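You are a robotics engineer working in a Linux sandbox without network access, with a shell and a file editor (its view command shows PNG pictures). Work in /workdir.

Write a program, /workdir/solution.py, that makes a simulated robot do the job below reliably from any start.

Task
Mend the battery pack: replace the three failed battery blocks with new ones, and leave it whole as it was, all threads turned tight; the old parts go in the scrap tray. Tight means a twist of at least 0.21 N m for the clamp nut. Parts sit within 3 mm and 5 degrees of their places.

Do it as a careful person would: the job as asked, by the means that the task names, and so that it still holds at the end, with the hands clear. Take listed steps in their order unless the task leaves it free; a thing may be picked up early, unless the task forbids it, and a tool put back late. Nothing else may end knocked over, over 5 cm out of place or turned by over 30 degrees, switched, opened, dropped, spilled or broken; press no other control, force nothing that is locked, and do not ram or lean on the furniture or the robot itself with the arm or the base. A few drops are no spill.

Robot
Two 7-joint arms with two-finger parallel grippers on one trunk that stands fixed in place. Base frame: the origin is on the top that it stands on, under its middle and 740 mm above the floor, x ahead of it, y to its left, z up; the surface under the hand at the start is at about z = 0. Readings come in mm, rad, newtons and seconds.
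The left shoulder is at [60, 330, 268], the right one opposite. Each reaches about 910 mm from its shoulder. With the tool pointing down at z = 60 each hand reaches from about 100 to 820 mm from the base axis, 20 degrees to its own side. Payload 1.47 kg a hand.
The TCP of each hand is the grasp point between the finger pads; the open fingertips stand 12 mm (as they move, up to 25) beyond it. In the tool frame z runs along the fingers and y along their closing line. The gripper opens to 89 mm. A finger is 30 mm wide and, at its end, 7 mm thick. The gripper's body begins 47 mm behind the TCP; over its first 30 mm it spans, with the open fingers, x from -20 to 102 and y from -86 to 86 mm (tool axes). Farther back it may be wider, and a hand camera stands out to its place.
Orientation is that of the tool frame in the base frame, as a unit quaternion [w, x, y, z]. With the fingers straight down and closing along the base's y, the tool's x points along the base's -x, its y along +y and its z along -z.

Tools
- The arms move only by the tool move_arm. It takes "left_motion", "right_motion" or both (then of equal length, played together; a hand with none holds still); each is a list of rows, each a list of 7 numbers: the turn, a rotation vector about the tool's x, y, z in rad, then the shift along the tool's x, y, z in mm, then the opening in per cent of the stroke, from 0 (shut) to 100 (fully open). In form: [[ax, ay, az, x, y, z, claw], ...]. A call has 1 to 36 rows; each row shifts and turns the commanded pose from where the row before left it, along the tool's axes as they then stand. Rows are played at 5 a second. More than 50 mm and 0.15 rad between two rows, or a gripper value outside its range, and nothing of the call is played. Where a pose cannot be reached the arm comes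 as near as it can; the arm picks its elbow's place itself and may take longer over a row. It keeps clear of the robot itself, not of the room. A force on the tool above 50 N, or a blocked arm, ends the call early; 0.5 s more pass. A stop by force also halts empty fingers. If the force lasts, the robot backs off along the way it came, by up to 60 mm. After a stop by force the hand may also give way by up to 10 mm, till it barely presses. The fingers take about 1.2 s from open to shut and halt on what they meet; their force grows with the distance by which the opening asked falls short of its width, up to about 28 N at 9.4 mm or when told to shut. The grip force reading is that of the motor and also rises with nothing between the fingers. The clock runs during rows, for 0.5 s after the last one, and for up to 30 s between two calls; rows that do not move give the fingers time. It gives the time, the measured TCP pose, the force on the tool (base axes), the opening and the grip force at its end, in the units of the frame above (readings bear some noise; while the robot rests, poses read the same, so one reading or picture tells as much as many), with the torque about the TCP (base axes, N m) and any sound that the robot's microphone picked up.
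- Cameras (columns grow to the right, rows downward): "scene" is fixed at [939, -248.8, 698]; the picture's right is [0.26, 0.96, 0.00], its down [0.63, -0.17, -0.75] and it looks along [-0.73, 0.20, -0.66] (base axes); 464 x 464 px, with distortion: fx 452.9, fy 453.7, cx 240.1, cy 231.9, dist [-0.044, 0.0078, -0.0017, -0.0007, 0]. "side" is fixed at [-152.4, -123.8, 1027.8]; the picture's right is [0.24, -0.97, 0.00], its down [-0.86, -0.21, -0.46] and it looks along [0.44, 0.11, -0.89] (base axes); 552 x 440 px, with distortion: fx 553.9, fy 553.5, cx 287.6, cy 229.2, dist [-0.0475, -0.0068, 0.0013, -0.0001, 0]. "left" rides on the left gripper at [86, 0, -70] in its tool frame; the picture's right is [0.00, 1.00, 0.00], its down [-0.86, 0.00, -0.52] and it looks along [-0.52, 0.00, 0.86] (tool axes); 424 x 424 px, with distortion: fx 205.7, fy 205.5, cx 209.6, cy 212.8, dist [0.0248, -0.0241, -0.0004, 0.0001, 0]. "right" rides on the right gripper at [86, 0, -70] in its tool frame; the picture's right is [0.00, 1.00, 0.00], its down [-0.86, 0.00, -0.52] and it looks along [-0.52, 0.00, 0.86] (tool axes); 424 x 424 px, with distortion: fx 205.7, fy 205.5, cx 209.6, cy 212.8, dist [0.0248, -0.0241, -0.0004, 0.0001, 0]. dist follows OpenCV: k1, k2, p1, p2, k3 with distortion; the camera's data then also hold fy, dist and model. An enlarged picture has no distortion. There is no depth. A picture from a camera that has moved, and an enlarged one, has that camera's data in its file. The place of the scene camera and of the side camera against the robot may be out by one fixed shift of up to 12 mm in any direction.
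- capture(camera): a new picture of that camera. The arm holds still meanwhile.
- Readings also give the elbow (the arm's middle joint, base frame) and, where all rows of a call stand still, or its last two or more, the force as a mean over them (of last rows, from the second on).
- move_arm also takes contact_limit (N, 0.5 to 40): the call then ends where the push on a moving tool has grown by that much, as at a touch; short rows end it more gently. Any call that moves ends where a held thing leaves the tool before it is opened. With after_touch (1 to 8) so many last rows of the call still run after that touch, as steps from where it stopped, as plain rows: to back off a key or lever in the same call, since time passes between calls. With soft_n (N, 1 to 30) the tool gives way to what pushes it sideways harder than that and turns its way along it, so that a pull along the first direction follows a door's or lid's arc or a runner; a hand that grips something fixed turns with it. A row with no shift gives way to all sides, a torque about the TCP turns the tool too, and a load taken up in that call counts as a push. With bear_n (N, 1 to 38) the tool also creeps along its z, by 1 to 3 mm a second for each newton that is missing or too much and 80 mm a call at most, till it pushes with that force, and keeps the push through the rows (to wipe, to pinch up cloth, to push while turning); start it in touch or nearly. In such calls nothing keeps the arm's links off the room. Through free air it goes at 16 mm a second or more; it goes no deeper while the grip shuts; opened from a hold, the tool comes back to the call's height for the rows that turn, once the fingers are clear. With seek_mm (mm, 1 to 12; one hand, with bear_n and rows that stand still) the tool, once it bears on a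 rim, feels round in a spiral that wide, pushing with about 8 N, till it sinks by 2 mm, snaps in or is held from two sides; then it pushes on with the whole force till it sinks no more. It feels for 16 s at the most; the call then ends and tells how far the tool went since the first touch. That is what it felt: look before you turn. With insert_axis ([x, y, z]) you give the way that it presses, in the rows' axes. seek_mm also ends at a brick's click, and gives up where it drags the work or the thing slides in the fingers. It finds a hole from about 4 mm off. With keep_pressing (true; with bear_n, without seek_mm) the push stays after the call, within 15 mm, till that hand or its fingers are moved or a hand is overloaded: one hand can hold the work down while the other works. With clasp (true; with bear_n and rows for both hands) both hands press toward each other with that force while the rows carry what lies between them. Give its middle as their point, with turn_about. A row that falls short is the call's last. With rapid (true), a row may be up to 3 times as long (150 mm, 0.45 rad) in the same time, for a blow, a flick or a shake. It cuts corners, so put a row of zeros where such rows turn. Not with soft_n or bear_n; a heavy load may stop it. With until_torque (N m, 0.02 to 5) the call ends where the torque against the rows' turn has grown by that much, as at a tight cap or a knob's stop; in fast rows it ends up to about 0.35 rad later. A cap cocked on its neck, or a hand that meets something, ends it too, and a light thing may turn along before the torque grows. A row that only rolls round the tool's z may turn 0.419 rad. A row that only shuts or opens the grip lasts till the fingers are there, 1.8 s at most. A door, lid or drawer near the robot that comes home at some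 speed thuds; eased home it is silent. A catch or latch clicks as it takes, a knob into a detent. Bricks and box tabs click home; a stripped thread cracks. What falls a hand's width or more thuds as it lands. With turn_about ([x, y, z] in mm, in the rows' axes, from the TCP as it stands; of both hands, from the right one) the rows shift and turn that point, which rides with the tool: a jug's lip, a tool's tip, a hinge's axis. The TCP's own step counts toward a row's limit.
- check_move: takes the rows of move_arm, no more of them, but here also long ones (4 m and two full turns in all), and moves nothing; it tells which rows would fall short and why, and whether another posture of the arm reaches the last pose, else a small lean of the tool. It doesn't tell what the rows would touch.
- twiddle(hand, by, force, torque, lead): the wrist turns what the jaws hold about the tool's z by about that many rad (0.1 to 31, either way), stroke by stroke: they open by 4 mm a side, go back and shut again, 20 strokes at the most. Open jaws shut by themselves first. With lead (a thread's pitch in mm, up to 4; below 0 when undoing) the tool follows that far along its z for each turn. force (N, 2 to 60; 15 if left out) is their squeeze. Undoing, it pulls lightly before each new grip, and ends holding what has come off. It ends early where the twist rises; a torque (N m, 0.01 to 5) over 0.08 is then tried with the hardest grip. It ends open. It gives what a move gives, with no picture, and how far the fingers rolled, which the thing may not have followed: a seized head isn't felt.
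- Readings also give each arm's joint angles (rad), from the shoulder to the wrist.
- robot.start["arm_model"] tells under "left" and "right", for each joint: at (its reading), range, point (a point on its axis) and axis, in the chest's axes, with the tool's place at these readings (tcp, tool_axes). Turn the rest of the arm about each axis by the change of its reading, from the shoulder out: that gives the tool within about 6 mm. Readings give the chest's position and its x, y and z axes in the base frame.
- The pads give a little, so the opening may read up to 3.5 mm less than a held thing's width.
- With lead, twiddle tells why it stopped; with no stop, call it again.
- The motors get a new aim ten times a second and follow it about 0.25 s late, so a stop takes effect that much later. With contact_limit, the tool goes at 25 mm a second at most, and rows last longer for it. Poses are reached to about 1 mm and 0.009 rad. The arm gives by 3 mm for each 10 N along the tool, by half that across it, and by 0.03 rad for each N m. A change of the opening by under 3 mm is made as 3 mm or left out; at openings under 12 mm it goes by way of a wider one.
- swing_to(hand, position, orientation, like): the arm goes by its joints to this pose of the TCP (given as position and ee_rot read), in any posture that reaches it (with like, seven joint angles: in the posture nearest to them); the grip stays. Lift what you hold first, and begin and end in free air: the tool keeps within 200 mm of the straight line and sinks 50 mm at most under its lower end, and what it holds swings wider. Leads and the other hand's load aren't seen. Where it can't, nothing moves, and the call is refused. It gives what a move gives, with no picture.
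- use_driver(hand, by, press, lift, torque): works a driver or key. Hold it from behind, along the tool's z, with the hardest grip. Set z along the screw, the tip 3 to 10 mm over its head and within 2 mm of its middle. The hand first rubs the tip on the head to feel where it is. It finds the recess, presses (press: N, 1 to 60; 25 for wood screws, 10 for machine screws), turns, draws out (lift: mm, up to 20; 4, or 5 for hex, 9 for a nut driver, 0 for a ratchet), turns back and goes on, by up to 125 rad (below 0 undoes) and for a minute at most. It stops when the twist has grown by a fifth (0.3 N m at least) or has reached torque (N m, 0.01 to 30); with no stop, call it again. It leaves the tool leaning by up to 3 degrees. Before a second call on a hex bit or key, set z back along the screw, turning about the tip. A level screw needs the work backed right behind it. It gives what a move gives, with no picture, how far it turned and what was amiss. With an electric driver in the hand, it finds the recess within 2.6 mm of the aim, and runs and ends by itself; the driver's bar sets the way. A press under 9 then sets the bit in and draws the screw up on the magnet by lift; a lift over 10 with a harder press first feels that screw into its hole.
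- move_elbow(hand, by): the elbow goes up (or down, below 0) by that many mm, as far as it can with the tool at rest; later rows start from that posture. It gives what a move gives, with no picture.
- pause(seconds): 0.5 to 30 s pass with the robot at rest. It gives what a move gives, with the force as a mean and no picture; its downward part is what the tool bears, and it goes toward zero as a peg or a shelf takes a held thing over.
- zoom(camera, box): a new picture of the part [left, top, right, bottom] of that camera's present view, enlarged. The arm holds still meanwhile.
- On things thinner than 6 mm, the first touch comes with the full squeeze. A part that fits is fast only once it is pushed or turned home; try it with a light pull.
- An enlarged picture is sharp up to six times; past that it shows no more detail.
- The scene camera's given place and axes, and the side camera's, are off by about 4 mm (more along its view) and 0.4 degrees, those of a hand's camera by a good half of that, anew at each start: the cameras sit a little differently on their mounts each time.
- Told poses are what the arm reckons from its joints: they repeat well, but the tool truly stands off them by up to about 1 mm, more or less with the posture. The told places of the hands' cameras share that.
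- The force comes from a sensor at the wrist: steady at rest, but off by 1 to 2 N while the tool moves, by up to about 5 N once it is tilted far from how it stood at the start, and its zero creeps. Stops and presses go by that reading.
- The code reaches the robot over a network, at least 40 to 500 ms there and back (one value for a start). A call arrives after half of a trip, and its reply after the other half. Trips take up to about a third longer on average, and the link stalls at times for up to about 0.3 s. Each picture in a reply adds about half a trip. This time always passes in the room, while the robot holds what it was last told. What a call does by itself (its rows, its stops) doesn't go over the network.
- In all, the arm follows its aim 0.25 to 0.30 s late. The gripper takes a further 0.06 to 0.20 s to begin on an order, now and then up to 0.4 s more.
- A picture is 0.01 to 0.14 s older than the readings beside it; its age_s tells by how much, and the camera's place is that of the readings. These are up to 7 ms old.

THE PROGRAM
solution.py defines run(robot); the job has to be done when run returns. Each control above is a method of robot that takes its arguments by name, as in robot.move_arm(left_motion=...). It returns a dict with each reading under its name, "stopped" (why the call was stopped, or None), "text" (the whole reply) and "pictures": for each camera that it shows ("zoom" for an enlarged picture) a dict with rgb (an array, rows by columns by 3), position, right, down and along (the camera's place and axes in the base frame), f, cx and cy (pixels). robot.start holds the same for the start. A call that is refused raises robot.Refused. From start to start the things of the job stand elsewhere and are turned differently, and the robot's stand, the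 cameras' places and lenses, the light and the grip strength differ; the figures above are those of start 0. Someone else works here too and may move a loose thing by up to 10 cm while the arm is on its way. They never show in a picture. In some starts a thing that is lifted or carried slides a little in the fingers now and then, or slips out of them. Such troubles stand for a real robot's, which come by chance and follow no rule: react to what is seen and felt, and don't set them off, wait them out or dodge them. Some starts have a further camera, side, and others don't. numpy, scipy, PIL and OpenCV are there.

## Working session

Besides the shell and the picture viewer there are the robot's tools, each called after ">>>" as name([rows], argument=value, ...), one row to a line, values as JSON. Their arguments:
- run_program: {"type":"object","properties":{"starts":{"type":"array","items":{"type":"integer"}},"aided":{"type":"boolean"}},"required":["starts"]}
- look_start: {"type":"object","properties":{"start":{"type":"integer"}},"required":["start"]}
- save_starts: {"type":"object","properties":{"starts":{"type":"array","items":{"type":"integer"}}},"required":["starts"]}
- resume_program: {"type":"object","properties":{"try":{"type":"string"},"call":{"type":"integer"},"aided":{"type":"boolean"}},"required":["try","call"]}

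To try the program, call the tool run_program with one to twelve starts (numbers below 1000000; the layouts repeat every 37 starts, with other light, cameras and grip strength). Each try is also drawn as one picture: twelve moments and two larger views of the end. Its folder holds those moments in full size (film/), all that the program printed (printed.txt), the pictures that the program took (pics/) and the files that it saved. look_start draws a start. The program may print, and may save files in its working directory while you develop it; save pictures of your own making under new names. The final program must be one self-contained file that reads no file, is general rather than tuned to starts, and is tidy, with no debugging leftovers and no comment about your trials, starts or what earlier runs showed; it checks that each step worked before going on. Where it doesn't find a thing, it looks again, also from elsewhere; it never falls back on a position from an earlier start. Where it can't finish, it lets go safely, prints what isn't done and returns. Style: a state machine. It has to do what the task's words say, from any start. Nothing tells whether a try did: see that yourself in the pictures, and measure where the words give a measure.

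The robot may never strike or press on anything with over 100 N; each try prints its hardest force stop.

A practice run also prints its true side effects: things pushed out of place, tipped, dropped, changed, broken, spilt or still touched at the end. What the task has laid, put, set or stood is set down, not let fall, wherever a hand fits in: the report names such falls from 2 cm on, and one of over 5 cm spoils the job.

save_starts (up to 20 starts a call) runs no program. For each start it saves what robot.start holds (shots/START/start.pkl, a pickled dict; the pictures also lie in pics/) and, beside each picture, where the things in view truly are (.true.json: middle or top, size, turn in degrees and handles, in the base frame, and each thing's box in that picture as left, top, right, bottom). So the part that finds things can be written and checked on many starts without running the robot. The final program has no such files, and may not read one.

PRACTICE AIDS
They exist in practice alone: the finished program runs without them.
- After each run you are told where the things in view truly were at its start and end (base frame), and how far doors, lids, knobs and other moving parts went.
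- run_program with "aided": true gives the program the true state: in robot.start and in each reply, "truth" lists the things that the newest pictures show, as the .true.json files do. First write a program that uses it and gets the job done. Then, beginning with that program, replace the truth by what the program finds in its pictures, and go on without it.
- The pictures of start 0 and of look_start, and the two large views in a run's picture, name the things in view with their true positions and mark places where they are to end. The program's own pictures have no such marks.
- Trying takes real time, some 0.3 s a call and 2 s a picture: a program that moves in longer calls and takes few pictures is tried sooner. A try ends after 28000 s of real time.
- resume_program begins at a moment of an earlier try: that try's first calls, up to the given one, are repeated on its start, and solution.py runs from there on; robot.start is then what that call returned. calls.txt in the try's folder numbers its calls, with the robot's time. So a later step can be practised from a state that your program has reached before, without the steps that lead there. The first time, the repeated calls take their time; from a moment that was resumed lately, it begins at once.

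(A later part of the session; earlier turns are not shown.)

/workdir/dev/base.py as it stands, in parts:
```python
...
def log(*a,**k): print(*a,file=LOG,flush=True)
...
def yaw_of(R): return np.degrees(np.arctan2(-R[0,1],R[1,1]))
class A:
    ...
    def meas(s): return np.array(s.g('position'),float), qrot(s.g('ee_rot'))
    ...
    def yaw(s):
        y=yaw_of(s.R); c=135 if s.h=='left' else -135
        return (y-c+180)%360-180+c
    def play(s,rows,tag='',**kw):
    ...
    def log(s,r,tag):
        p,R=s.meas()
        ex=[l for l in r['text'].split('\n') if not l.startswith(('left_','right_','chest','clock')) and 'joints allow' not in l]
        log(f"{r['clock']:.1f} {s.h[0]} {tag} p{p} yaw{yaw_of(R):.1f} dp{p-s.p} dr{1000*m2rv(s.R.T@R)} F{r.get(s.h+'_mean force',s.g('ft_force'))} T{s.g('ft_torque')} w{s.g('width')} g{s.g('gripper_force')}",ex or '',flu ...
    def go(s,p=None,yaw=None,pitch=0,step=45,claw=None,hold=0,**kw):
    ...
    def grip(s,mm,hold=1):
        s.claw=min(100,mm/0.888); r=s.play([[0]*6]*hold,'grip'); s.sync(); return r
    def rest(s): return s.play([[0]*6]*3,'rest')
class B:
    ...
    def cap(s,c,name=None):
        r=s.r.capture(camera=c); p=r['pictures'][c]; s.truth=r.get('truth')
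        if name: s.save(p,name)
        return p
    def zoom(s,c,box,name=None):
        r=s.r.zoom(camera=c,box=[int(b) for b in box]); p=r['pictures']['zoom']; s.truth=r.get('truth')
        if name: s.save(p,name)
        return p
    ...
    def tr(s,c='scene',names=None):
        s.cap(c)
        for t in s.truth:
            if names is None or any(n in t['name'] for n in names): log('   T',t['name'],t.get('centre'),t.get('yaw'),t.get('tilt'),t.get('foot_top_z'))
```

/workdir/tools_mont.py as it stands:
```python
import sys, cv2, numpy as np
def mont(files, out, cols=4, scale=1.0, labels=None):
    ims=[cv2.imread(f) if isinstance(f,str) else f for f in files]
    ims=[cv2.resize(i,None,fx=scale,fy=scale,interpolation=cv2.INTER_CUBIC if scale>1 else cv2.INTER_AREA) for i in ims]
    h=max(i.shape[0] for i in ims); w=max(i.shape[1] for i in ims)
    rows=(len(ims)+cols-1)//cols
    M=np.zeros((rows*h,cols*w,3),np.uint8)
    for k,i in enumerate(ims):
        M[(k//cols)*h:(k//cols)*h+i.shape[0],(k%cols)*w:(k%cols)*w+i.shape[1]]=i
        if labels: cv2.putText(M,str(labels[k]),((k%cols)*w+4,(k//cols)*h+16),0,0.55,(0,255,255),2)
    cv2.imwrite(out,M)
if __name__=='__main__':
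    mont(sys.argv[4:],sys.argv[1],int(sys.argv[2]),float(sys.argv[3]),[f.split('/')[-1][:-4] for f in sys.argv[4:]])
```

```bash
cd /workdir; sed -e "s/\['stops so far[^]]*\]//" runs/009_start1/log.txt | grep -v " go p" | cut -c1-230
```

```text
363.7 r  p[ 249.8 -200.3  260.1] yaw0.1 dp[-0.2 -0.3  0.1] dr[-8.   -0.   -1.99] F[0.4, 0.0, 0.4] T[-0.04, 0.06, -0.01] w88.4 g0.0 
   T battery block [419.0, 282.0, 33.0] 151.0 0 [0.0, 66.0]
   T battery block [365.0, 103.0, 39.0] -90.0 0 [6.0, 72.0]
   T battery block [275.0, 282.0, 33.0] 175.0 0 [0.0, 66.0]
   T battery block [365.0, 19.0, 39.0] -90.0 0 [6.0, 72.0]
   T battery block [365.0, -23.0, 39.0] -90.0 0 [6.0, 72.0]
   T battery block [326.0, 476.0, 33.0] 0.0 0 [0.0, 66.0]
   T clamp bar [141.0, 22.0, 12.0] -90.0 0 [0.0, 24.0]
   T red bus bar [190.0, 21.0, 12.0] -90.0 0 [0.0, 24.0]
   T black bus bar [240.0, 22.0, 12.0] -90.0 0 [0.0, 24.0]
   T clamp nut [200.0, 201.0, 15.0] 5.0 0 [0.0, 30.0]
   T clamp nut [170.0, -170.0, 15.0] -89.0 0 [0.0, 30.0]
   T failed battery block [365.0, 145.0, 39.0] -90.0 0 [6.0, 72.0]
   T failed battery block [365.0, 61.0, 39.0] -90.0 0 [6.0, 72.0]
   T failed battery block [345.0, -339.0, 37.0] -90.0 0 [4.0, 70.0]
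   T scrap tray None -90.0 None None
   T scrap tray [345.0, -290.0, 20.0] -90.0 0 [0.0, 40.0]
   T battery block [275.0, 282.0, 33.0] 175.0 0 [0.0, 66.0]
376.9 l down{'contact_limit': 6} p[275.2 282.   59.1] yaw-94.9 dp[ 0.2  0.  -1.3] dr[-4.3  -1.23 -0.98] F[-0.2, -0.1, -0.4] T[0.04, -0.03, 0.0] w44.8 g0.1 
378.4 l grip p[275.1 282.   59. ] yaw-94.9 dp[ 0.1  0.  -1.4] dr[-4.3  -1.23 -0.98] F[-0.14, -0.09, -0.24] T[0.04, -0.02, 0.01] w24.8 g27.9 
388.7 l rest p[365.7 -65.4 176.3] yaw0.2 dp[ 0.7 -0.4  1.3] dr[ 2.  2. -4.] F[0.29, 0.1, -3.97] T[0.0, 0.05, 0.0] w24.8 g27.7 
   T battery block [419.0, 282.0, 33.0] 151.0 0 [0.0, 66.0]
   T battery block [365.0, 103.0, 39.0] -90.0 0 [6.0, 72.0]
   T battery block [366.0, -65.0, 143.0] -90.0 1 [109.0, 176.0]
   T battery block [365.0, 19.0, 39.0] -90.0 0 [6.0, 72.0]
   T battery block [365.0, -23.0, 39.0] -90.0 0 [6.0, 72.0]
   T battery block [326.0, 476.0, 33.0] 0.0 0 [0.0, 66.0]
   T failed battery block [365.0, 145.0, 39.0] -90.0 0 [6.0, 72.0]
   T failed battery block [365.0, 61.0, 39.0] -90.0 0 [6.0, 72.0]
   T failed battery block [345.0, -339.0, 37.0] -90.0 0 [4.0, 70.0]
   T battery cradle [365.0, 40.0, 43.0] -90.0 0 [0.0, 86.0]
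399.4 l ins{'contact_limit': 6} p[364.7 -65.7  88.1] yaw-0.0 dp[-0.3 -0.7 28.1] dr[0. 4. 0.] F[0.0, 0.5, -3.9] T[0.06, 0.02, -0.02] w24.8 g28.5 
400.6 l rest p[364.9 -65.8  88.4] yaw-0.0 dp[ 0.2 -0.1  0.3] dr[ 0. -2.  0.] F[-0.08, 0.68, -3.94] T[0.08, 0.02, 0.0] w24.8 g27.8 
   T battery block [419.0, 282.0, 33.0] 151.0 0 [0.0, 66.0]
   T battery block [365.0, 103.0, 39.0] -90.0 0 [6.0, 72.0]
   T battery block [366.0, -66.0, 55.0] -90.0 1 [22.0, 89.0]
   T battery block [365.0, 19.0, 39.0] -90.0 0 [6.0, 72.0]
   T battery block [365.0, -23.0, 39.0] -90.0 0 [6.0, 72.0]
   T battery block [326.0, 476.0, 33.0] 0.0 0 [0.0, 66.0]
   T failed battery block [365.0, 145.0, 39.0] -90.0 0 [6.0, 72.0]
   T failed battery block [365.0, 61.0, 39.0] -90.0 0 [6.0, 72.0]
   T failed battery block [345.0, -339.0, 37.0] -90.0 0 [4.0, 70.0]
   T battery cradle [365.0, 40.0, 43.0] -90.0 0 [0.0, 86.0]
403.4 l ins{'contact_limit': 12} p[364.3 -65.7  74. ] yaw0.0 dp[-0.34  0.    0.9 ] dr[ 2. -2.  0.] F[-0.1, -0.2, -3.6] T[0.05, -0.01, 0.0] w24.8 g27.9 
404.6 l rest p[364.3 -65.8  74.1] yaw0.0 dp[-0.34 -0.1   1.  ] dr[ 2. -2.  0.] F[-0.09, -0.18, -3.59] T[0.04, 0.01, 0.0] w24.8 g28.7 
   T battery block [419.0, 282.0, 33.0] 151.0 0 [0.0, 66.0]
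   T battery block [365.0, 103.0, 39.0] -90.0 0 [6.0, 72.0]
   T battery block [365.0, -66.0, 41.0] -90.0 1 [7.0, 74.0]
   T battery block [365.0, 19.0, 39.0] -90.0 0 [6.0, 72.0]
   T battery block [365.0, -23.0, 39.0] -90.0 0 [6.0, 72.0]
   T battery block [326.0, 476.0, 33.0] 0.0 0 [0.0, 66.0]
   T failed battery block [365.0, 145.0, 39.0] -90.0 0 [6.0, 72.0]
   T failed battery block [365.0, 61.0, 39.0] -90.0 0 [6.0, 72.0]
   T failed battery block [345.0, -339.0, 37.0] -90.0 0 [4.0, 70.0]
   T battery cradle [365.0, 40.0, 43.0] -90.0 0 [0.0, 86.0]
406.1 l grip p[364.3 -65.7  74. ] yaw0.0 dp[-0.34  0.    0.9 ] dr[ 2. -2.  0.] F[0.07, -0.03, -0.97] T[0.04, 0.03, -0.01] w28.4 g0.1 
407.5 l rest p[364.4 -65.8  74.1] yaw0.0 dp[ 0.1 -0.1  0.1] dr[0. 0. 0.] F[0.14, -0.02, -0.25] T[0.02, 0.04, -0.01] w28.4 g0.0 
   T battery block [419.0, 282.0, 33.0] 151.0 0 [0.0, 66.0]
   T battery block [365.0, 103.0, 39.0] -90.0 0 [6.0, 72.0]
   T battery block [365.0, -65.0, 39.0] -90.0 0 [6.0, 72.0]
   T battery block [365.0, 19.0, 39.0] -90.0 0 [6.0, 72.0]
   T battery block [365.0, -23.0, 39.0] -90.0 0 [6.0, 72.0]
   T battery block [326.0, 476.0, 33.0] 0.0 0 [0.0, 66.0]
   T failed battery block [365.0, 145.0, 39.0] -90.0 0 [6.0, 72.0]
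   T failed battery block [365.0, 61.0, 39.0] -90.0 0 [6.0, 72.0]
   T failed battery block [345.0, -339.0, 37.0] -90.0 0 [4.0, 70.0]
   T battery cradle [365.0, 40.0, 43.0] -90.0 0 [0.0, 86.0]
   T red bus bar [190.0, 21.0, 12.0] -90.0 0 [0.0, 24.0]
416.2 l down{'contact_limit': 6} p[190.8  21.3  48.8] yaw89.8 dp[ 0.8  0.3 17.8] dr[ 4.24 -4.24  2.83] F[-0.6, 0.7, 1.1] T[0.01, -0.01, 0.0] w31.7 g0.0 
417.6 l grip p[190.8  21.3  48.7] yaw89.8 dp[ 0.   0.  -0.1] dr[0. 0. 0.] F[0.05, 0.29, 0.61] T[0.04, 0.03, -0.01] w0.0 g22.8 
423.2 l rest p[402.7  40.3 124.5] yaw89.9 dp[-0.3  0.3 -0.5] dr[-1.41  1.41  1.41] F[-0.18, -0.31, -0.06] T[0.07, -0.03, 0.0] w0.0 g22.4 
   T red bus bar [213.0, 1.0, 12.0] -90.0 0 [0.0, 24.0]
428.8 l ins{'contact_limit': 3} p[403.1  40.3  92.4] yaw89.9 dp[0.1 0.3 3.4] dr[-2.83  0.    1.41] F[-0.2, 0.1, 0.4] T[0.04, -0.01, -0.01] w0.0 g22.6 
430.0 l rest p[403.1  40.2  92.4] yaw89.9 dp[ 0.  -0.1  0. ] dr[1.41 1.41 0.  ] F[-0.1, 0.2, 0.09] T[0.03, -0.01, 0.0] w0.0 g22.5 
   T red bus bar [213.0, 1.0, 12.0] -90.0 0 [0.0, 24.0]
431.3 l ins{'contact_limit': 5} p[403.1  40.2  92.4] yaw89.9 dp[ 0.02 -0.1   7.2 ] dr[1.41 1.41 0.  ] F[-0.1, 0.1, 0.2] T[0.03, 0.01, -0.01] w0.0 g23.0 
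432.5 l rest p[403.1  40.2  92.4] yaw89.9 dp[0. 0. 0.] dr[0. 0. 0.] F[-0.01, 0.09, 0.06] T[0.02, -0.02, -0.01] w0.0 g22.7 
   T red bus bar [213.0, 1.0, 12.0] -90.0 0 [0.0, 24.0]
434.0 l ins{'contact_limit': 6} p[403.1  39.8  92.3] yaw89.9 dp[ 0.01 -0.39  7.1 ] dr[-1.41 -1.41 -0.  ] F[-0.2, 0.1, 0.2] T[-0.01, 0.02, 0.0] w0.0 g23.0 
435.2 l rest p[403.1  39.9  92.3] yaw89.9 dp[0.  0.1 0. ] dr[1.41 1.41 0.  ] F[0.01, 0.09, 0.04] T[-0.02, 0.03, 0.0] w0.0 g22.4 
   T red bus bar [213.0, 1.0, 12.0] -90.0 0 [0.0, 24.0]
436.7 l ins{'contact_limit': 8} p[403.   40.   92.3] yaw89.9 dp[-0.08  0.2   7.2 ] dr[0. 0. 0.] F[0.2, 0.1, 0.1] T[0.02, -0.01, 0.0] w0.0 g22.4 
437.9 l rest p[402.8  40.2  92.3] yaw89.9 dp[-0.2  0.2  0. ] dr[1.41 1.41 0.  ] F[0.02, -0.03, -0.12] T[0.02, -0.01, 0.0] w0.0 g22.8 
   T red bus bar [213.0, 1.0, 12.0] -90.0 0 [0.0, 24.0]
439.2 l grip p[403.2  40.3  92.7] yaw89.9 dp[0.2 0.3 0.4] dr[1.41 1.41 0.  ] F[0.36, 0.09, 1.17] T[0.01, 0.03, -0.01] w26.8 g0.0 
   T red bus bar [213.0, 1.0, 12.0] -90.0 0 [0.0, 24.0]
   T black bus bar [240.0, 22.0, 12.0] -90.0 0 [0.0, 24.0]
449.4 l down{'contact_limit': 6} p[239.6  22.2  48.8] yaw90.2 dp[-0.4  0.2 17.8] dr[-1.41  1.41 -2.83] F[-0.2, 0.1, 0.7] T[0.05, 0.02, -0.01] w30.8 g0.3 
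450.8 l grip p[239.6  22.3  48.6] yaw90.2 dp[ 0.   0.1 -0.2] dr[0. 0. 0.] F[-0.29, 0.06, 0.27] T[-0.02, -0.05, 0.0] w0.0 g22.7 
456.1 l rest p[327.   39.8 124.9] yaw90.1 dp[ 0.  -0.2 -0.1] dr[-1.41  1.41 -1.41] F[-0.21, 0.18, -0.14] T[-0.01, -0.04, 0.0] w0.0 g22.4 
   T black bus bar [240.0, 21.0, 12.0] -90.0 0 [0.0, 24.0]
461.7 l ins{'contact_limit': 3} p[327.2  39.2  92.3] yaw90.1 dp[ 0.2 -0.8  3.3] dr[-1.41  1.41 -1.41] F[-0.3, -0.1, 0.3] T[0.04, -0.04, 0.0] w0.0 g22.5 
462.9 l rest p[327.2  39.2  92.3] yaw90.1 dp[0. 0. 0.] dr[0. 0. 0.] F[-0.13, -0.21, 0.11] T[0.04, -0.04, 0.0] w0.0 g22.6 
   T black bus bar [240.0, 21.0, 12.0] -90.0 0 [0.0, 24.0]
464.3 l ins{'contact_limit': 5} p[327.2  39.2  92.3] yaw90.1 dp[0.01 0.01 7.2 ] dr[-1.41 -1.41 -0.  ] F[-0.4, 0.0, 0.2] T[0.04, -0.03, 0.0] w0.0 g21.7 
465.5 l rest p[327.2  39.1  92.3] yaw90.1 dp[ 0.  -0.1  0. ] dr[1.41 1.41 0.  ] F[-0.33, 0.02, 0.04] T[0.04, -0.03, 0.0] w0.0 g22.2 
   T black bus bar [240.0, 21.0, 12.0] -90.0 0 [0.0, 24.0]
466.9 l ins{'contact_limit': 6} p[327.5  38.7  92.3] yaw90.1 dp[ 0.32 -0.5   7.2 ] dr[1.41 1.41 0.  ] F[0.0, -0.1, 0.2] T[0.01, -0.01, -0.01] w0.0 g22.8 
468.1 l rest p[326.4  39.5  92.4] yaw90.1 dp[-1.1  0.8  0.1] dr[0. 0. 0.] F[0.06, -0.12, 0.2] T[0.03, -0.02, -0.01] w0.0 g22.3 
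   T black bus bar [240.0, 21.0, 12.0] -90.0 0 [0.0, 24.0]
469.7 l ins{'contact_limit': 8} p[326.9  38.5  92.3] yaw90.1 dp[-0.59 -0.19  7.2 ] dr[0. 0. 0.] F[-0.3, 0.1, 0.5] T[0.03, -0.03, -0.01] w0.0 g22.4 
470.9 l rest p[327.4  39.4  92.4] yaw90.1 dp[0.5 0.9 0.1] dr[0. 0. 0.] F[-0.12, -0.02, 0.25] T[0.02, -0.01, -0.01] w0.0 g23.1 
   T black bus bar [240.0, 21.0, 12.0] -90.0 0 [0.0, 24.0]
472.4 l grip p[327.1  39.4  93. ] yaw90.1 dp[0.2 0.9 0.7] dr[0. 0. 0.] F[-1.11, -0.08, 1.56] T[0.02, -0.04, -0.01] w26.8 g0.0 
   T black bus bar [240.0, 21.0, 12.0] -90.0 0 [0.0, 24.0]
   T clamp bar [141.0, 22.0, 12.0] -90.0 0 [0.0, 24.0]
481.9 l down{'contact_limit': 6} p[140.9  22.5  33. ] yaw90.0 dp[-0.1  0.5 -1. ] dr[ 4.24 -1.41 -0.  ] F[0.0, 0.1, 0.1] T[0.0, 0.0, -0.01] w26.8 g0.1 
483.3 l grip p[140.9  22.1  33.4] yaw90.0 dp[-0.1  0.1 -0.6] dr[ 4.24 -1.41 -0.  ] F[-0.29, -0.09, 1.18] T[-0.01, -0.02, -0.01] w12.1 g28.1 
493.9 l rest p[365.4  40.2 126.8] yaw90.0 dp[ 0.4  0.2 -1.2] dr[-1.41 -1.41 -0.  ] F[-0.01, 0.13, -1.21] T[0.01, 0.0, 0.0] w12.1 g27.7 
   T clamp bar [366.0, 40.0, 105.0] -90.0 0 [93.0, 117.0]
498.5 l ins{'contact_limit': 4} p[365.3  39.7 101.5] yaw90.0 dp[ 0.3 -0.3  9.5] dr[-2.83  0.   -0.  ] F[-0.3, 0.1, 0.0] T[-0.15, -0.06, -0.02] w12.1 g27.9 
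499.7 l rest p[365.3  39.7 101.5] yaw90.0 dp[0. 0. 0.] dr[0. 0. 0.] F[-0.27, 0.36, 0.08] T[-0.05, -0.03, -0.01] w12.1 g27.6 
   T clamp bar [365.0, 39.0, 80.0] -90.0 0 [68.0, 92.0]
501.1 l grip p[365.3  39.7 101.4] yaw90.0 dp[ 0.   0.  -0.1] dr[ 1.41 -1.41 -0.  ] F[-0.21, 0.45, -0.03] T[-0.04, -0.03, -0.01] w24.5 g0.1 
   T clamp bar [366.0, 39.0, 80.0] -90.0 0 [68.0, 92.0]
   T clamp nut [200.0, 201.0, 15.0] 5.0 0 [0.0, 30.0]
514.3 l down{'contact_limit': 6} p[199.9 201.2  41.3] yaw-89.8 dp[-0.1  0.2 -0.7] dr[ 1.41 -1.41 -2.83] F[0.1, 0.3, -0.2] T[-0.03, 0.01, 0.0] w40.3 g0.1 
515.7 l grip p[200.  201.1  41.4] yaw-90.2 dp[ 0.   0.1 -0.6] dr[ 1.41 -4.24  2.83] F[-0.06, 0.14, -0.12] T[-0.03, -0.02, -0.01] w28.1 g27.6 
   T clamp nut [365.0, 180.0, 109.0] 5.0 0 [94.0, 124.0]
522.2 l ins{'contact_limit': 3} p[364.6 180.5 125.1] yaw-90.1 dp[-0.4  0.5  8.1] dr[0.   2.83 1.41] F[-0.1, 0.0, 0.0] T[-0.01, 0.02, -0.01] w28.1 g28.1 
523.4 l rest p[364.6 180.5 125.1] yaw-90.1 dp[0. 0. 0.] dr[0. 0. 0.] F[-0.08, 0.11, -0.12] T[0.0, 0.02, -0.02] w28.1 g27.3 
   T clamp nut [365.0, 180.0, 98.0] 5.0 0 [83.0, 113.0]
```

View /workdir/runs/009_start1/film.png

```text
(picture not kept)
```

```bash
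cd /workdir; grep -n -E " 40[6-9]\.| 41[0-2]\." runs/009_start1/calls.txt; cat > dev/e9.py <<'EOF'
def fine(a,p,yaw,n=4):
    p=np.array(p,float); off=np.zeros(3); oy=0
    for k in range(n):
        a.go(p+off+[0,0,4],yaw+oy+(2 if k else 0)); a.go(p+off,yaw+oy); m,R=a.meas()
        e=p-m; ey=(yaw-yaw_of(R)+180)%360-180
        if np.abs(e[:2]).max()<0.4 and abs(ey)<0.2: break
def get(b,name,near,c='scene'):
    b.cap(c); T=[t for t in b.truth if t['name']==name and 'centre' in t]
    t=min(T,key=lambda t:np.linalg.norm(np.array(t['centre'][:2])-near)); log('   T',name,t['centre'],t['yaw'],t.get('tilt'),t.get('foot_top_z')); return t
def spin(a,deg,pitch=0,tag='spin',**kw):
    n=int(np.ceil(abs(np.radians(deg))/0.41)); return a.play([[0,0,-np.radians(deg)/n,0,0,-pitch*deg/360/n]]*n,tag,**kw)
def run(robot):
    b=B(robot); L,R=b.L,b.R
    x,y=365,40
    for name,xx,v in (('red bus bar',190,38),('black bus bar',240,-38)):
        c0=None
        for k in range(4):
            t=get(b,name,[xx,21]); c=t['centre']; yw=90+(t['yaw']+90+90)%180-90
            if c==c0: break
            c0=c
            L.go([c[0],c[1],150],yw,claw=24); get(b,name,[xx,21]); b.cap('left',name[:3]+f'_tab{k}'); fine(L,[c[0],c[1],60],yw)
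        b.zoom('left',[110,0,310,200],name[:3]+'_low')
        L.play([[0,0,0,0,0,2.8]]*10,'down',contact_limit=6); L.grip(0)
        L.go(L.p+[0,0,130]); L.go([x+v,y,160],90); fine(L,[x+v,y,125],90); L.rest()
        b.cap('left',name[:3]+'_hover'); get(b,name,[x+v,y],'left')
        b.zoom('left',[160,0,260,100],name[:3]+'_hoverz')
        L.play([[0,0,0,0,0,1.5]]*24,'ins',contact_limit=3); L.rest(); get(b,name,[x+v,y],'left')
        b.zoom('left',[160,0,260,100],name[:3]+'_touchz')
        for lim in (5,6,8):
            L.play([[0,0,0,0,0,1.2]]*6,'ins',contact_limit=lim); L.rest(); get(b,name,[x+v,y],'left')
        L.grip(27); L.go(L.p+[0,0,60]); get(b,name,[x+v,y],'left')
    t=get(b,'clamp bar',[141,22]); c=t['centre']; yw=90+(t['yaw']+90+90)%180-90
    L.go([c[0],c[1],150],yw,claw=32); fine(L,[c[0],c[1],70],yw); L.play([[0,0,0,0,0,3]]*12,'down',contact_limit=6); L.grip(0)
    L.go(L.p+[0,0,130]); L.go([x,y,160],90); fine(L,[x,y,128],90); L.rest()
    b.cap('left','clamp_hover'); get(b,'clamp bar',[x,y],'left')
    L.play([[0,0,0,0,0,1.5]]*24,'ins',contact_limit=4); L.rest(); get(b,'clamp bar',[x,y],'left')
    L.grip(24); L.go(L.p+[0,0,60]); get(b,'clamp bar',[x,y],'left')
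    t=get(b,'clamp nut',[200,201]); c=t['centre']
    L.go([c[0],c[1],160],270,claw=45); fine(L,[c[0],c[1],70],270); L.play([[0,0,0,0,0,2.8]]*10,'down',contact_limit=6); L.grip(0)
    L.go(L.p+[0,0,120]); L.go([x,y+140,160],270); fine(L,[x,y+140,135],270); get(b,'clamp nut',[x,y+140],'left')
    b.cap('left','nut_hover')
    L.play([[0,0,0,0,0,1.5]]*12,'ins',contact_limit=3); L.rest(); get(b,'clamp nut',[x,y+140],'left')
    L.play([[0,0,0,0,0,1.2]],'push')
    for k in range(11):
        y0=L.yaw(); r=spin(L,-270,1.25,'tighten',until_torque=0.3); L.rest(); get(b,'clamp nut',[x,y+140],'left')
        if r['stopped']: break
        L.grip(37); spin(L,270); L.grip(0)
    b.cap('left','nut_on')
EOF
cat dev/base.py dev/e9.py > solution.py
```

```text
245:245 406.1 s move_arm
246:246 407.5 s move_arm
247:247 408.7 s move_arm
248:248 408.8 s capture
249:249 408.9 s capture
250:250 411.7 s move_arm
251:251 412.9 s move_arm
```

>>> resume_program(try="009_start1", call=248, aided=true)

```text
start 1: the program ran to its end; ended at 626 s after 195 calls; force stops 0; side effects: bp nut is still touched; picture: runs/010_start1/film.png
truly, at the start (base frame, mm): battery block middle [419.0, 282.0, 33.0], turned 151.0 degrees; battery block middle [365.0, 103.0, 39.0], turned -90.0 degrees; battery block middle [275.0, 282.0, 33.0], turned 175.0 degrees; battery block middle [365.0, 19.0, 39.0], turned -90.0 degrees; battery block middle [365.0, -23.0, 39.0], turned -90.0 degrees; battery block middle [326.0, 476.0, 33.0], turned 0.0 degrees; clamp bar middle [365.0, 40.0, 80.0], turned -90.0 degrees; red bus bar middle [403.0, 40.0, 84.0], turned -90.0 degrees; black bus bar middle [327.0, 40.0, 84.0], turned -90.0 degrees; clamp nut middle [365.0, 180.0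, 91.0], turned -90.0 degrees; clamp nut middle [365.0, -100.0, 91.0], turned -90.0 degrees; failed battery block middle [365.0, 145.0, 39.0], turned -90.0 degrees; failed battery block middle [365.0, 61.0, 39.0], turned -90.0 degrees; failed battery block middle [365.0, -65.0, 39.0], turned -90.0 degrees; scrap tray top [345.0, -290.0, 4.0], turned -90.0 degrees; battery cradle middle [365.0, 40.0, 43.0], turned -90.0 degrees
truly, at the end (base frame, mm): battery block middle [419.0, 282.0, 33.0], turned 151.0 degrees; battery block middle [365.0, 103.0, 39.0], turned -90.0 degrees; battery block middle [365.0, -65.0, 39.0], turned -90.0 degrees; battery block middle [365.0, 19.0, 39.0], turned -90.0 degrees; battery block middle [365.0, -23.0, 39.0], turned -90.0 degrees; battery block middle [326.0, 476.0, 33.0], turned 0.0 degrees; clamp bar middle [365.0, 40.0, 82.0], turned -90.0 degrees; red bus bar middle [403.0, 40.0, 86.0], turned -90.0 degrees; black bus bar middle [327.0, 40.0, 86.0], turned -90.0 degrees; clamp nut middle [365.0, 180.0, 90.0], turned -177.0 degrees; clamp nut middle [170.0, -170.0, 15.0], turned -89.0 degrees; failed battery block middle [365.0, 145.0, 39.0], turned -90.0 degrees; failed battery block middle [365.0, 61.0, 39.0], turned -90.0 degrees; failed battery block middle [345.0, -339.0, 37.0], turned -90.0 degrees; scrap tray top [345.0, -290.0, 4.0], turned -90.0 degrees; battery cradle middle [365.0, 40.0, 43.0], turned -90.0 degrees
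```

```bash
cd /workdir; sed -e "s/\['stops so far[^]]*\]//" -e "s/'stops so far[^']*'//" -e 's/ dr\[[^]]*\]//' runs/010_start1/log.txt | grep -v -E " go p| spin p" | cut -c1-260 | awk 'NR<=78 || NR>100'; python tools_mont.py tmp/m1.png 4 1.0 runs/010_start1/{red_tab0,red_low,red_hover,red_hoverz,red_touchz,bla_hoverz,clamp_hover,nut_hover}.png
```

```text
   T red bus bar [190.0, 21.0, 12.0] -90.0 0 [0.0, 24.0]
   T red bus bar [190.0, 21.0, 12.0] -90.0 0 [0.0, 24.0]
   T red bus bar [213.0, 2.0, 12.0] -90.0 0 [0.0, 24.0]
   T red bus bar [213.0, 2.0, 12.0] -90.0 0 [0.0, 24.0]
   T red bus bar [213.0, 2.0, 12.0] -90.0 0 [0.0, 24.0]
430.1 l down{'contact_limit': 6} p[213.8   2.1  41.6] yaw89.8 dp[0.8 0.1 9.6] F[0.0, 0.6, 0.6] T[-0.02, 0.01, 0.0] w21.6 g0.0 
431.5 l grip p[213.9   2.   42.1] yaw89.9 dp[ 0.1 -0.1  0.5] F[0.07, 0.46, 1.25] T[0.07, -0.01, 0.05] w14.0 g28.1 
437.4 l rest p[402.7  40.  124.2] yaw89.7 dp[-0.3  0.  -0.8] F[-0.04, 0.17, -1.37] T[-0.02, 0.0, 0.0] w14.0 g27.7 
   T red bus bar [403.0, 39.0, 94.0] -90.0 0 [81.0, 107.0]
438.9 l ins{'contact_limit': 3} p[402.8  40.5 122.2] yaw89.8 dp[-0.2  0.5 33.2] F[0.0, 0.1, -1.4] T[0.01, 0.01, 0.0] w14.0 g28.7 
440.1 l rest p[402.8  40.5 122.2] yaw89.8 dp[0. 0. 0.] F[-0.19, 0.41, -1.49] T[0.0, 0.02, 0.02] w14.0 g27.7 
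   T red bus bar [403.0, 40.0, 92.0] -90.0 0 [79.0, 105.0]
442.1 l ins{'contact_limit': 5} p[402.6  40.2 115.4] yaw89.8 dp[-0.22 -0.3   0.4 ] F[-0.5, 0.0, -0.1] T[0.19, -0.01, 0.04] w14.0 g27.9 
443.4 l rest p[402.5  40.2 115.4] yaw89.8 dp[-0.32 -0.3   0.4 ] F[-0.34, -0.15, -0.18] T[0.18, -0.03, 0.02] w14.0 g28.0 
   T red bus bar [403.0, 40.0, 86.0] -90.0 0 [73.0, 98.0]
444.8 l ins{'contact_limit': 6} p[402.6  40.1 115.3] yaw89.8 dp[-0.24 -0.4   7.5 ] F[-0.6, 0.1, 0.6] T[0.17, 0.0, 0.04] w14.0 g27.8 
446.0 l rest p[402.7  40.1 115.3] yaw89.8 dp[0.1 0.  0. ] F[-0.74, -0.1, 0.44] T[0.18, -0.02, 0.07] w14.0 g27.3 
   T red bus bar [403.0, 40.0, 86.0] -90.0 0 [73.0, 98.0]
447.5 l ins{'contact_limit': 8} p[402.7  40.  115.3] yaw89.8 dp[ 0.08 -0.14  7.2 ] F[-0.6, 0.2, 0.7] T[0.14, -0.01, 0.04] w14.0 g28.3 
448.7 l rest p[402.7  40.  115.3] yaw89.8 dp[0. 0. 0.] F[-0.82, 0.09, 0.67] T[0.16, 0.0, 0.06] w14.0 g27.5 
   T red bus bar [403.0, 40.0, 86.0] -90.0 0 [73.0, 98.0]
449.8 l grip p[402.7  40.1 115.3] yaw89.8 dp[0.  0.1 0. ] F[-0.17, -0.05, -0.13] T[0.04, 0.0, 0.0] w27.2 g0.1 
   T red bus bar [403.0, 40.0, 86.0] -90.0 0 [74.0, 98.0]
   T black bus bar [241.0, 21.0, 12.0] -90.0 0 [0.0, 24.0]
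   T black bus bar [241.0, 21.0, 12.0] -90.0 0 [0.0, 24.0]
   T black bus bar [241.0, 21.0, 12.0] -90.0 0 [0.0, 24.0]
462.5 l down{'contact_limit': 6} p[240.4  20.6  32.8] yaw89.8 dp[-0.6 -0.4  0.8] F[-0.2, 0.2, 0.0] T[-0.01, -0.03, 0.0] w21.2 g0.1 
463.9 l grip p[240.3  20.6  33. ] yaw89.9 dp[-0.7 -0.4  1. ] F[-0.34, 0.15, 0.3] T[0.01, -0.04, 0.0] w16.0 g27.9 
469.0 l rest p[327.5  39.5 123.9] yaw89.9 dp[ 0.5 -0.5 -1.1] F[-0.03, 0.12, -1.05] T[0.01, -0.01, -0.01] w16.0 g27.4 
   T black bus bar [328.0, 40.0, 103.0] -90.0 1 [89.0, 117.0]
471.9 l ins{'contact_limit': 3} p[327.4  39.3 111.8] yaw89.9 dp[ 0.4 -0.7 22.8] F[-0.1, -0.8, -1.6] T[0.04, -0.02, -0.01] w16.0 g28.0 
473.1 l rest p[327.4  39.3 111.8] yaw89.9 dp[0. 0. 0.] F[-0.02, -0.58, -1.49] T[0.04, 0.0, 0.0] w16.0 g27.7 
   T black bus bar [327.0, 40.0, 91.0] -90.0 1 [77.0, 105.0]
475.3 l ins{'contact_limit': 5} p[327.2  39.5 106.6] yaw89.8 dp[-0.18  0.16  2.  ] F[-1.2, -0.1, 0.1] T[-0.05, -0.08, -0.02] w16.0 g27.9 
476.5 l rest p[327.2  39.4 106.6] yaw89.8 dp[ 0.  -0.1  0. ] F[-0.84, 0.06, -0.08] T[-0.04, -0.06, 0.0] w16.0 g27.8 
   T black bus bar [327.0, 40.0, 86.0] -90.0 0 [73.0, 98.0]
478.0 l ins{'contact_limit': 6} p[327.2  39.4 106.3] yaw89.8 dp[ 0.01 -0.07  6.9 ] F[-0.8, 0.3, 0.8] T[0.04, -0.03, -0.04] w16.0 g28.0 
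479.2 l rest p[327.3  39.5 106.9] yaw89.9 dp[0.1 0.1 0.6] F[-1.36, -0.37, 0.77] T[-0.25, 0.06, 0.01] w16.0 g28.0 
   T black bus bar [327.0, 40.0, 86.0] -90.0 0 [73.0, 99.0]
480.8 l ins{'contact_limit': 8} p[327.2  39.4 106.3] yaw90.0 dp[0.   0.04 7.2 ] F[-1.0, 0.9, 1.1] T[-0.09, 0.02, -0.05] w16.0 g27.8 
482.0 l rest p[327.3  39.4 106.6] yaw89.9 dp[0.1 0.  0.3] F[-1.77, -0.54, 0.92] T[-0.31, 0.05, 0.0] w16.0 g27.3 
   T black bus bar [327.0, 40.0, 86.0] -90.0 0 [73.0, 98.0]
483.4 l grip p[327.4  39.9 106.3] yaw89.9 dp[0.2 0.5 0. ] F[-0.73, -0.07, 0.32] T[0.0, -0.05, -0.01] w27.2 g0.1 
   T black bus bar [327.0, 40.0, 86.0] -90.0 0 [74.0, 98.0]
   T clamp bar [141.0, 22.0, 12.0] -90.0 0 [0.0, 24.0]
496.2 l down{'contact_limit': 6} p[141.1  22.1  33.1] yaw90.2 dp[ 0.1  0.1 -0.9] F[-0.2, 0.7, -0.1] T[-0.09, -0.03, 0.0] w27.2 g0.0 
497.6 l grip p[141.1  21.9  33.6] yaw90.2 dp[ 0.1 -0.1 -0.4] F[-0.09, 0.3, 0.41] T[-0.06, -0.04, -0.03] w12.1 g28.1 
506.5 l rest p[365.1  40.  127.9] yaw90.0 dp[ 0.1  0.  -0.1] F[-0.06, 0.13, -1.23] T[0.0, 0.0, -0.01] w12.1 g27.5 
   T clamp bar [365.0, 39.0, 106.0] -90.0 1 [93.0, 120.0]
511.3 l ins{'contact_limit': 4} p[365.6  40.  101.9] yaw90.0 dp[0.6 0.  9.9] F[-0.2, 0.0, 0.3] T[0.18, 0.0, 0.01] w12.1 g27.8 
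512.5 l rest p[365.6  40.1 102. ] yaw90.0 dp[0.  0.1 0.1] F[-0.18, -0.07, 0.19] T[0.16, -0.01, -0.01] w12.1 g27.7 
   T clamp bar [366.0, 40.0, 80.0] -90.0 0 [68.0, 93.0]
513.9 l grip p[365.6  40.2 102. ] yaw90.0 dp[0.  0.2 0.1] F[-0.18, 0.1, -0.12] T[-0.02, -0.05, -0.01] w24.5 g0.1 
   T clamp bar [366.0, 40.0, 80.0] -90.0 0 [68.0, 92.0]
   T clamp nut [200.0, 201.0, 15.0] 5.0 0 [0.0, 30.0]
527.1 l down{'contact_limit': 6} p[200.  200.8  41.2] yaw-90.2 dp[ 0.  -0.2 -0.8] F[0.1, 0.3, -0.2] T[-0.02, 0.01, -0.01] w40.3 g0.0 
528.5 l grip p[200.1 200.8  41.2] yaw-90.2 dp[ 0.1 -0.2 -0.8] F[0.02, 0.36, -0.18] T[-0.01, 0.03, -0.01] w28.1 g28.0 
   T clamp nut [365.0, 180.0, 109.0] 5.0 0 [94.0, 124.0]
540.1 l ins{'contact_limit': 3} p[364.3 180.  124.6] yaw-89.8 dp[-0.7  0.   7.6] F[0.3, 0.4, 0.2] T[-0.03, 0.05, -0.02] w28.1 g27.7 
541.3 l rest p[364.3 180.  124.6] yaw-89.8 dp[0. 0. 0.] F[0.25, 0.43, 0.1] T[-0.02, 0.06, -0.02] w28.1 g27.6 
   T clamp nut [364.0, 180.0, 98.0] 5.0 0 [83.0, 113.0]
542.2 l push p[364.4 180.  124.6] yaw-89.8 dp[ 0.1 -0.   1.2] F[-0.8, 1.2, 2.6] T[-0.01, 0.06, -0.02] w28.1 g27.4 
545.3 l tighten{'until_torque': 0.3} p[364.3 179.8 123.7] yaw-0.2 dp[-0.01 -0.21  1.24] F[-2.2, -0.2, 3.3] T[-0.21, -0.03, 0.01] w28.1 g27.9 
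546.5 l rest p[364.3 179.8 123.7] yaw-0.2 dp[-0.01 -0.21  1.24] F[-2.18, -0.37, 3.1] T[-0.26, 0.02, 0.0] w27.5 g28.0 
   T clamp nut [364.0, 180.0, 97.0] 95.0 0 [82.0, 113.0]
548.0 l grip p[364.3 179.8 123.6] yaw-0.3 dp[-0.01 -0.21  1.14] F[0.06, 0.39, 0.02] T[-0.04, 0.02, -0.01] w36.7 g0.1 
552.6 l grip p[364.4 180.7 122.4] yaw-89.8 dp[ 0.1  0.9 -1.2] F[-0.46, 0.03, -0.02] T[0.01, -0.01, 0.0] w28.1 g28.0 
555.6 l tighten{'until_torque': 0.3} p[363.7 180.  121.8] yaw-0.2 dp[-0.7  -0.7   0.34] F[-1.7, -1.9, 2.8] T[-0.04, 0.05, 0.02] w28.1 g27.8 
556.8 l rest p[363.7 180.  121.8] yaw-0.2 dp[-0.7  -0.7   0.34] F[-1.64, -1.78, 2.8] T[-0.04, 0.05, 0.01] w28.1 g28.2 
   T clamp nut [365.0, 180.0, 97.0] -175.0 0 [82.0, 112.0]
557.9 l grip p[364.  180.8 121.5] yaw0.3 dp[-0.4   0.1   0.04] F[-0.38, -0.25, 0.38] T[-0.03, -0.03, -0.01] w36.7 g0.1 
562.1 l grip p[364.3 180.5 121.1] yaw-89.7 dp[ 0.3 -0.3 -0.4] F[-0.4, 0.09, -0.05] T[-0.02, 0.05, 0.0] w27.5 g27.5 
565.1 l tighten{'until_torque': 0.3} p[363.7 179.8 120.3] yaw-0.2 dp[-0.6  -0.7   0.14] F[-1.8, -3.0, 0.0] T[-0.18, 0.09, 0.01] w27.5 g27.9 
566.4 l rest p[363.7 179.8 120.3] yaw-0.2 dp[-0.6  -0.7   0.14] F[-1.88, -2.76, 0.01] T[-0.18, 0.07, 0.01] w27.5 g27.8 
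   T clamp nut [364.0, 180.0, 96.0] -85.0 0 [81.0, 111.0]
567.7 l grip p[364.3 180.9 120. ] yaw0.2 dp[ 0.    0.4  -0.16] F[-0.42, -0.58, -0.32] T[-0.01, 0.0, -0.01] w37.6 g0.1 
571.9 l grip p[364.2 180.  120. ] yaw-89.9 dp[-0.1 -0.9  0. ] F[-0.03, 0.14, 0.09] T[-0.04, 0.02, -0.01] w27.5 g27.8 
574.9 l tighten{'until_torque': 0.3} p[364.4 179.8 119.2] yaw0.1 dp[ 0.2  -0.2   0.14] F[-0.3, 0.7, -0.4] T[-0.18, -0.14, -0.04] w27.5 g27.4 
617.6 l grip p[364.4 179.8 114. ] yaw-0.1 dp[ 0.1  -0.   -0.26] F[0.14, 0.11, -0.29] T[0.0, 0.01, -0.01] w37.6 g0.0 
622.0 l grip p[364.2 180.3 113.9] yaw-89.7 dp[-0.2  0.5 -0.1] F[-0.48, 0.36, -0.01] T[-0.04, 0.02, -0.01] w27.5 g28.3 
624.6 l tighten{'until_torque': 0.3} p[364.5 180.6 113.5] yaw79.1 dp[0.3  0.3  0.54] F[-0.4, -0.6, 0.6] T[0.06, -0.07, -0.31] w27.2 g28.1 
625.8 l rest p[364.5 180.6 113.5] yaw79.6 dp[0. 0. 0.] F[-0.24, -2.11, 0.24] T[0.06, -0.11, -0.21] w27.2 g27.6 
   T clamp nut [365.0, 180.0, 90.0] -177.0 0 [75.0, 105.0]
```

View /workdir/tmp/m1.png

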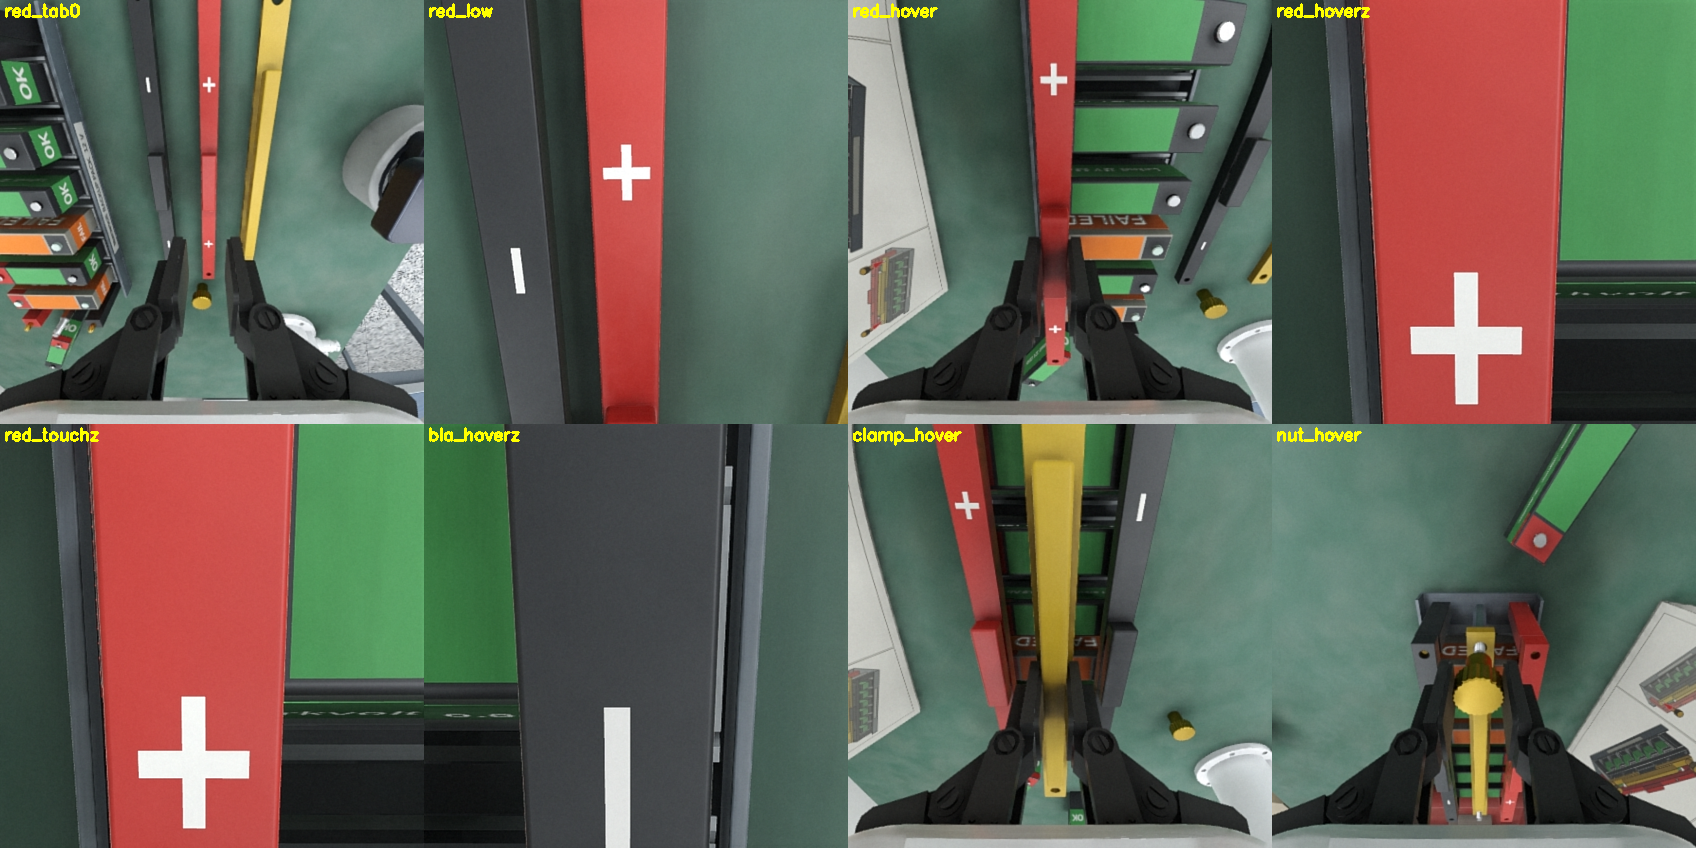

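```bash
cd /workdir; tail -1 runs/010_start1/calls.txt; sed -n '1,/^def run/p' dev/e9.py | head -n -1 > dev/e10.py; cat >> dev/e10.py <<'EOF'
def run(robot):
    b=B(robot); L,R=b.L,b.R
    x,y=365,40
    L.grip(37); L.go(L.p+[0,0,60]); L.go([x,y,170],90)
    name='red bus bar'; v=38
    L.go([x+v,y,150],90,claw=28); fine(L,[x+v,y,130],90); L.play([[0,0,0,0,0,2.1]]*10,'down',contact_limit=6); L.grip(0)
    for f in (10,15,20,25,30):
        L.play([[0]*6]*5,'bear',bear_n=f); t=get(b,name,[x+v,y],'left')
        if t['centre'][2]<85: break
    L.play([[0,0,0,0,0,-1.2]],'pull'); L.rest(); get(b,name,[x+v,y],'left')
    L.grip(27); L.go(L.p+[0,0,60]); get(b,name,[x+v,y],'left')
    name='black bus bar'; v=-38
    L.go([x+v,y,150],90,claw=28); fine(L,[x+v,y,130],90); L.play([[0,0,0,0,0,2.1]]*10,'down',contact_limit=6); L.grip(0)
    for k in range(7):
        L.play([[0,0,0,0,0,1.5]]+[[0]*6]*3,'push'); t=get(b,name,[x+v,y],'left')
        if t['centre'][2]<85: break
    L.grip(27); L.go(L.p+[0,0,60]); get(b,name,[x+v,y],'left')
    L.go([270,300,260],0)
    t=get(b,'clamp nut',[170,-170]); c=t['centre']
    R.go([c[0],c[1],160],0,claw=45); t=get(b,'clamp nut',[170,-170]); c=t['centre']; fine(R,[c[0],c[1],70],0); R.play([[0,0,0,0,0,2.8]]*10,'down',contact_limit=6); R.grip(0)
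    R.go(R.p+[0,0,120]); R.go([x,y-140,160],0); fine(R,[x+1.5,y-140,135],0); get(b,'clamp nut',[x,y-140],'right'); get(b,'clamp bar',[x,y-140],'right')
    b.cap('right','nut_hover')
    R.play([[0,0,0,0,0,1.5]]*12,'ins',contact_limit=4); R.rest(); get(b,'clamp nut',[x,y-140],'right')
    R.play([[0,0,0,0,0,1.2]],'push')
    for k in range(12):
        y0=R.yaw(); r=spin(R,-270,1.25,'tighten',until_torque=0.3); get(b,'clamp nut',[x,y-140],'right'); get(b,'clamp bar',[x,y-140],'right')
        if r['stopped']: break
        R.grip(37); spin(R,270); R.grip(0)
    R.rest(); log(r['text'])
    b.cap('right','nut_on')
    r=spin(R,-10,1.25,'tighten',until_torque=0.2); R.rest(); get(b,'clamp nut',[x,y-140],'right')
    R.grip(37); R.go(R.p+[0,0,80]); b.tr('scene',['bar','nut'])
EOF
cat dev/base.py dev/e10.py > solution.py
```

```text
443 625.9 s capture
```

>>> resume_program(try="010_start1", call=443, aided=true)

```text
start 1: the program ran to its end; ended at 819 s after 159 calls; force stops 0; side effects: none; picture: runs/011_start1/film.png
truly, at the start (base frame, mm): battery block middle [419.0, 282.0, 33.0], turned 151.0 degrees; battery block middle [365.0, 103.0, 39.0], turned -90.0 degrees; battery block middle [275.0, 282.0, 33.0], turned 175.0 degrees; battery block middle [365.0, 19.0, 39.0], turned -90.0 degrees; battery block middle [365.0, -23.0, 39.0], turned -90.0 degrees; battery block middle [326.0, 476.0, 33.0], turned 0.0 degrees; clamp bar middle [365.0, 40.0, 80.0], turned -90.0 degrees; red bus bar middle [403.0, 40.0, 84.0], turned -90.0 degrees; black bus bar middle [327.0, 40.0, 84.0], turned -90.0 degrees; clamp nut middle [365.0, 180.0, 91.0], turned -90.0 degrees; clamp nut middle [365.0, -100.0, 91.0], turned -90.0 degrees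; failed battery block middle [365.0, 145.0, 39.0], turned -90.0 degrees; failed battery block middle [365.0, 61.0, 39.0], turned -90.0 degrees; failed battery block middle [365.0, -65.0, 39.0], turned -90.0 degrees; scrap tray top [345.0, -290.0, 4.0], turned -90.0 degrees; battery cradle middle [365.0, 40.0, 43.0], turned -90.0 degrees
truly, at the end (base frame, mm): battery block middle [419.0, 282.0, 33.0], turned 151.0 degrees; battery block middle [364.0, 103.0, 39.0], turned -90.0 degrees; battery block middle [365.0, -65.0, 39.0], turned -90.0 degrees; battery block middle [365.0, 19.0, 39.0], turned -90.0 degrees; battery block middle [365.0, -23.0, 39.0], turned -90.0 degrees; battery block middle [326.0, 476.0, 33.0], turned 0.0 degrees; clamp bar middle [365.0, 40.0, 82.0], turned -90.0 degrees; red bus bar middle [403.0, 40.0, 84.0], turned -90.0 degrees; black bus bar middle [326.0, 40.0, 86.0], turned -90.0 degrees; clamp nut middle [364.0, 180.0, 90.0], turned -172.0 degrees; clamp nut middle [361.0, -154.0, 15.0], turned -144.0 degrees; failed battery block middle [364.0, 145.0, 39.0], turned -90.0 degrees; failed battery block middle [365.0, 61.0, 39.0], turned -90.0 degrees; failed battery block middle [345.0, -339.0, 37.0], turned -90.0 degrees; scrap tray top [345.0, -290.0, 4.0], turned -90.0 degrees; battery cradle middle [365.0, 40.0, 43.0], turned -90.0 degrees
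```

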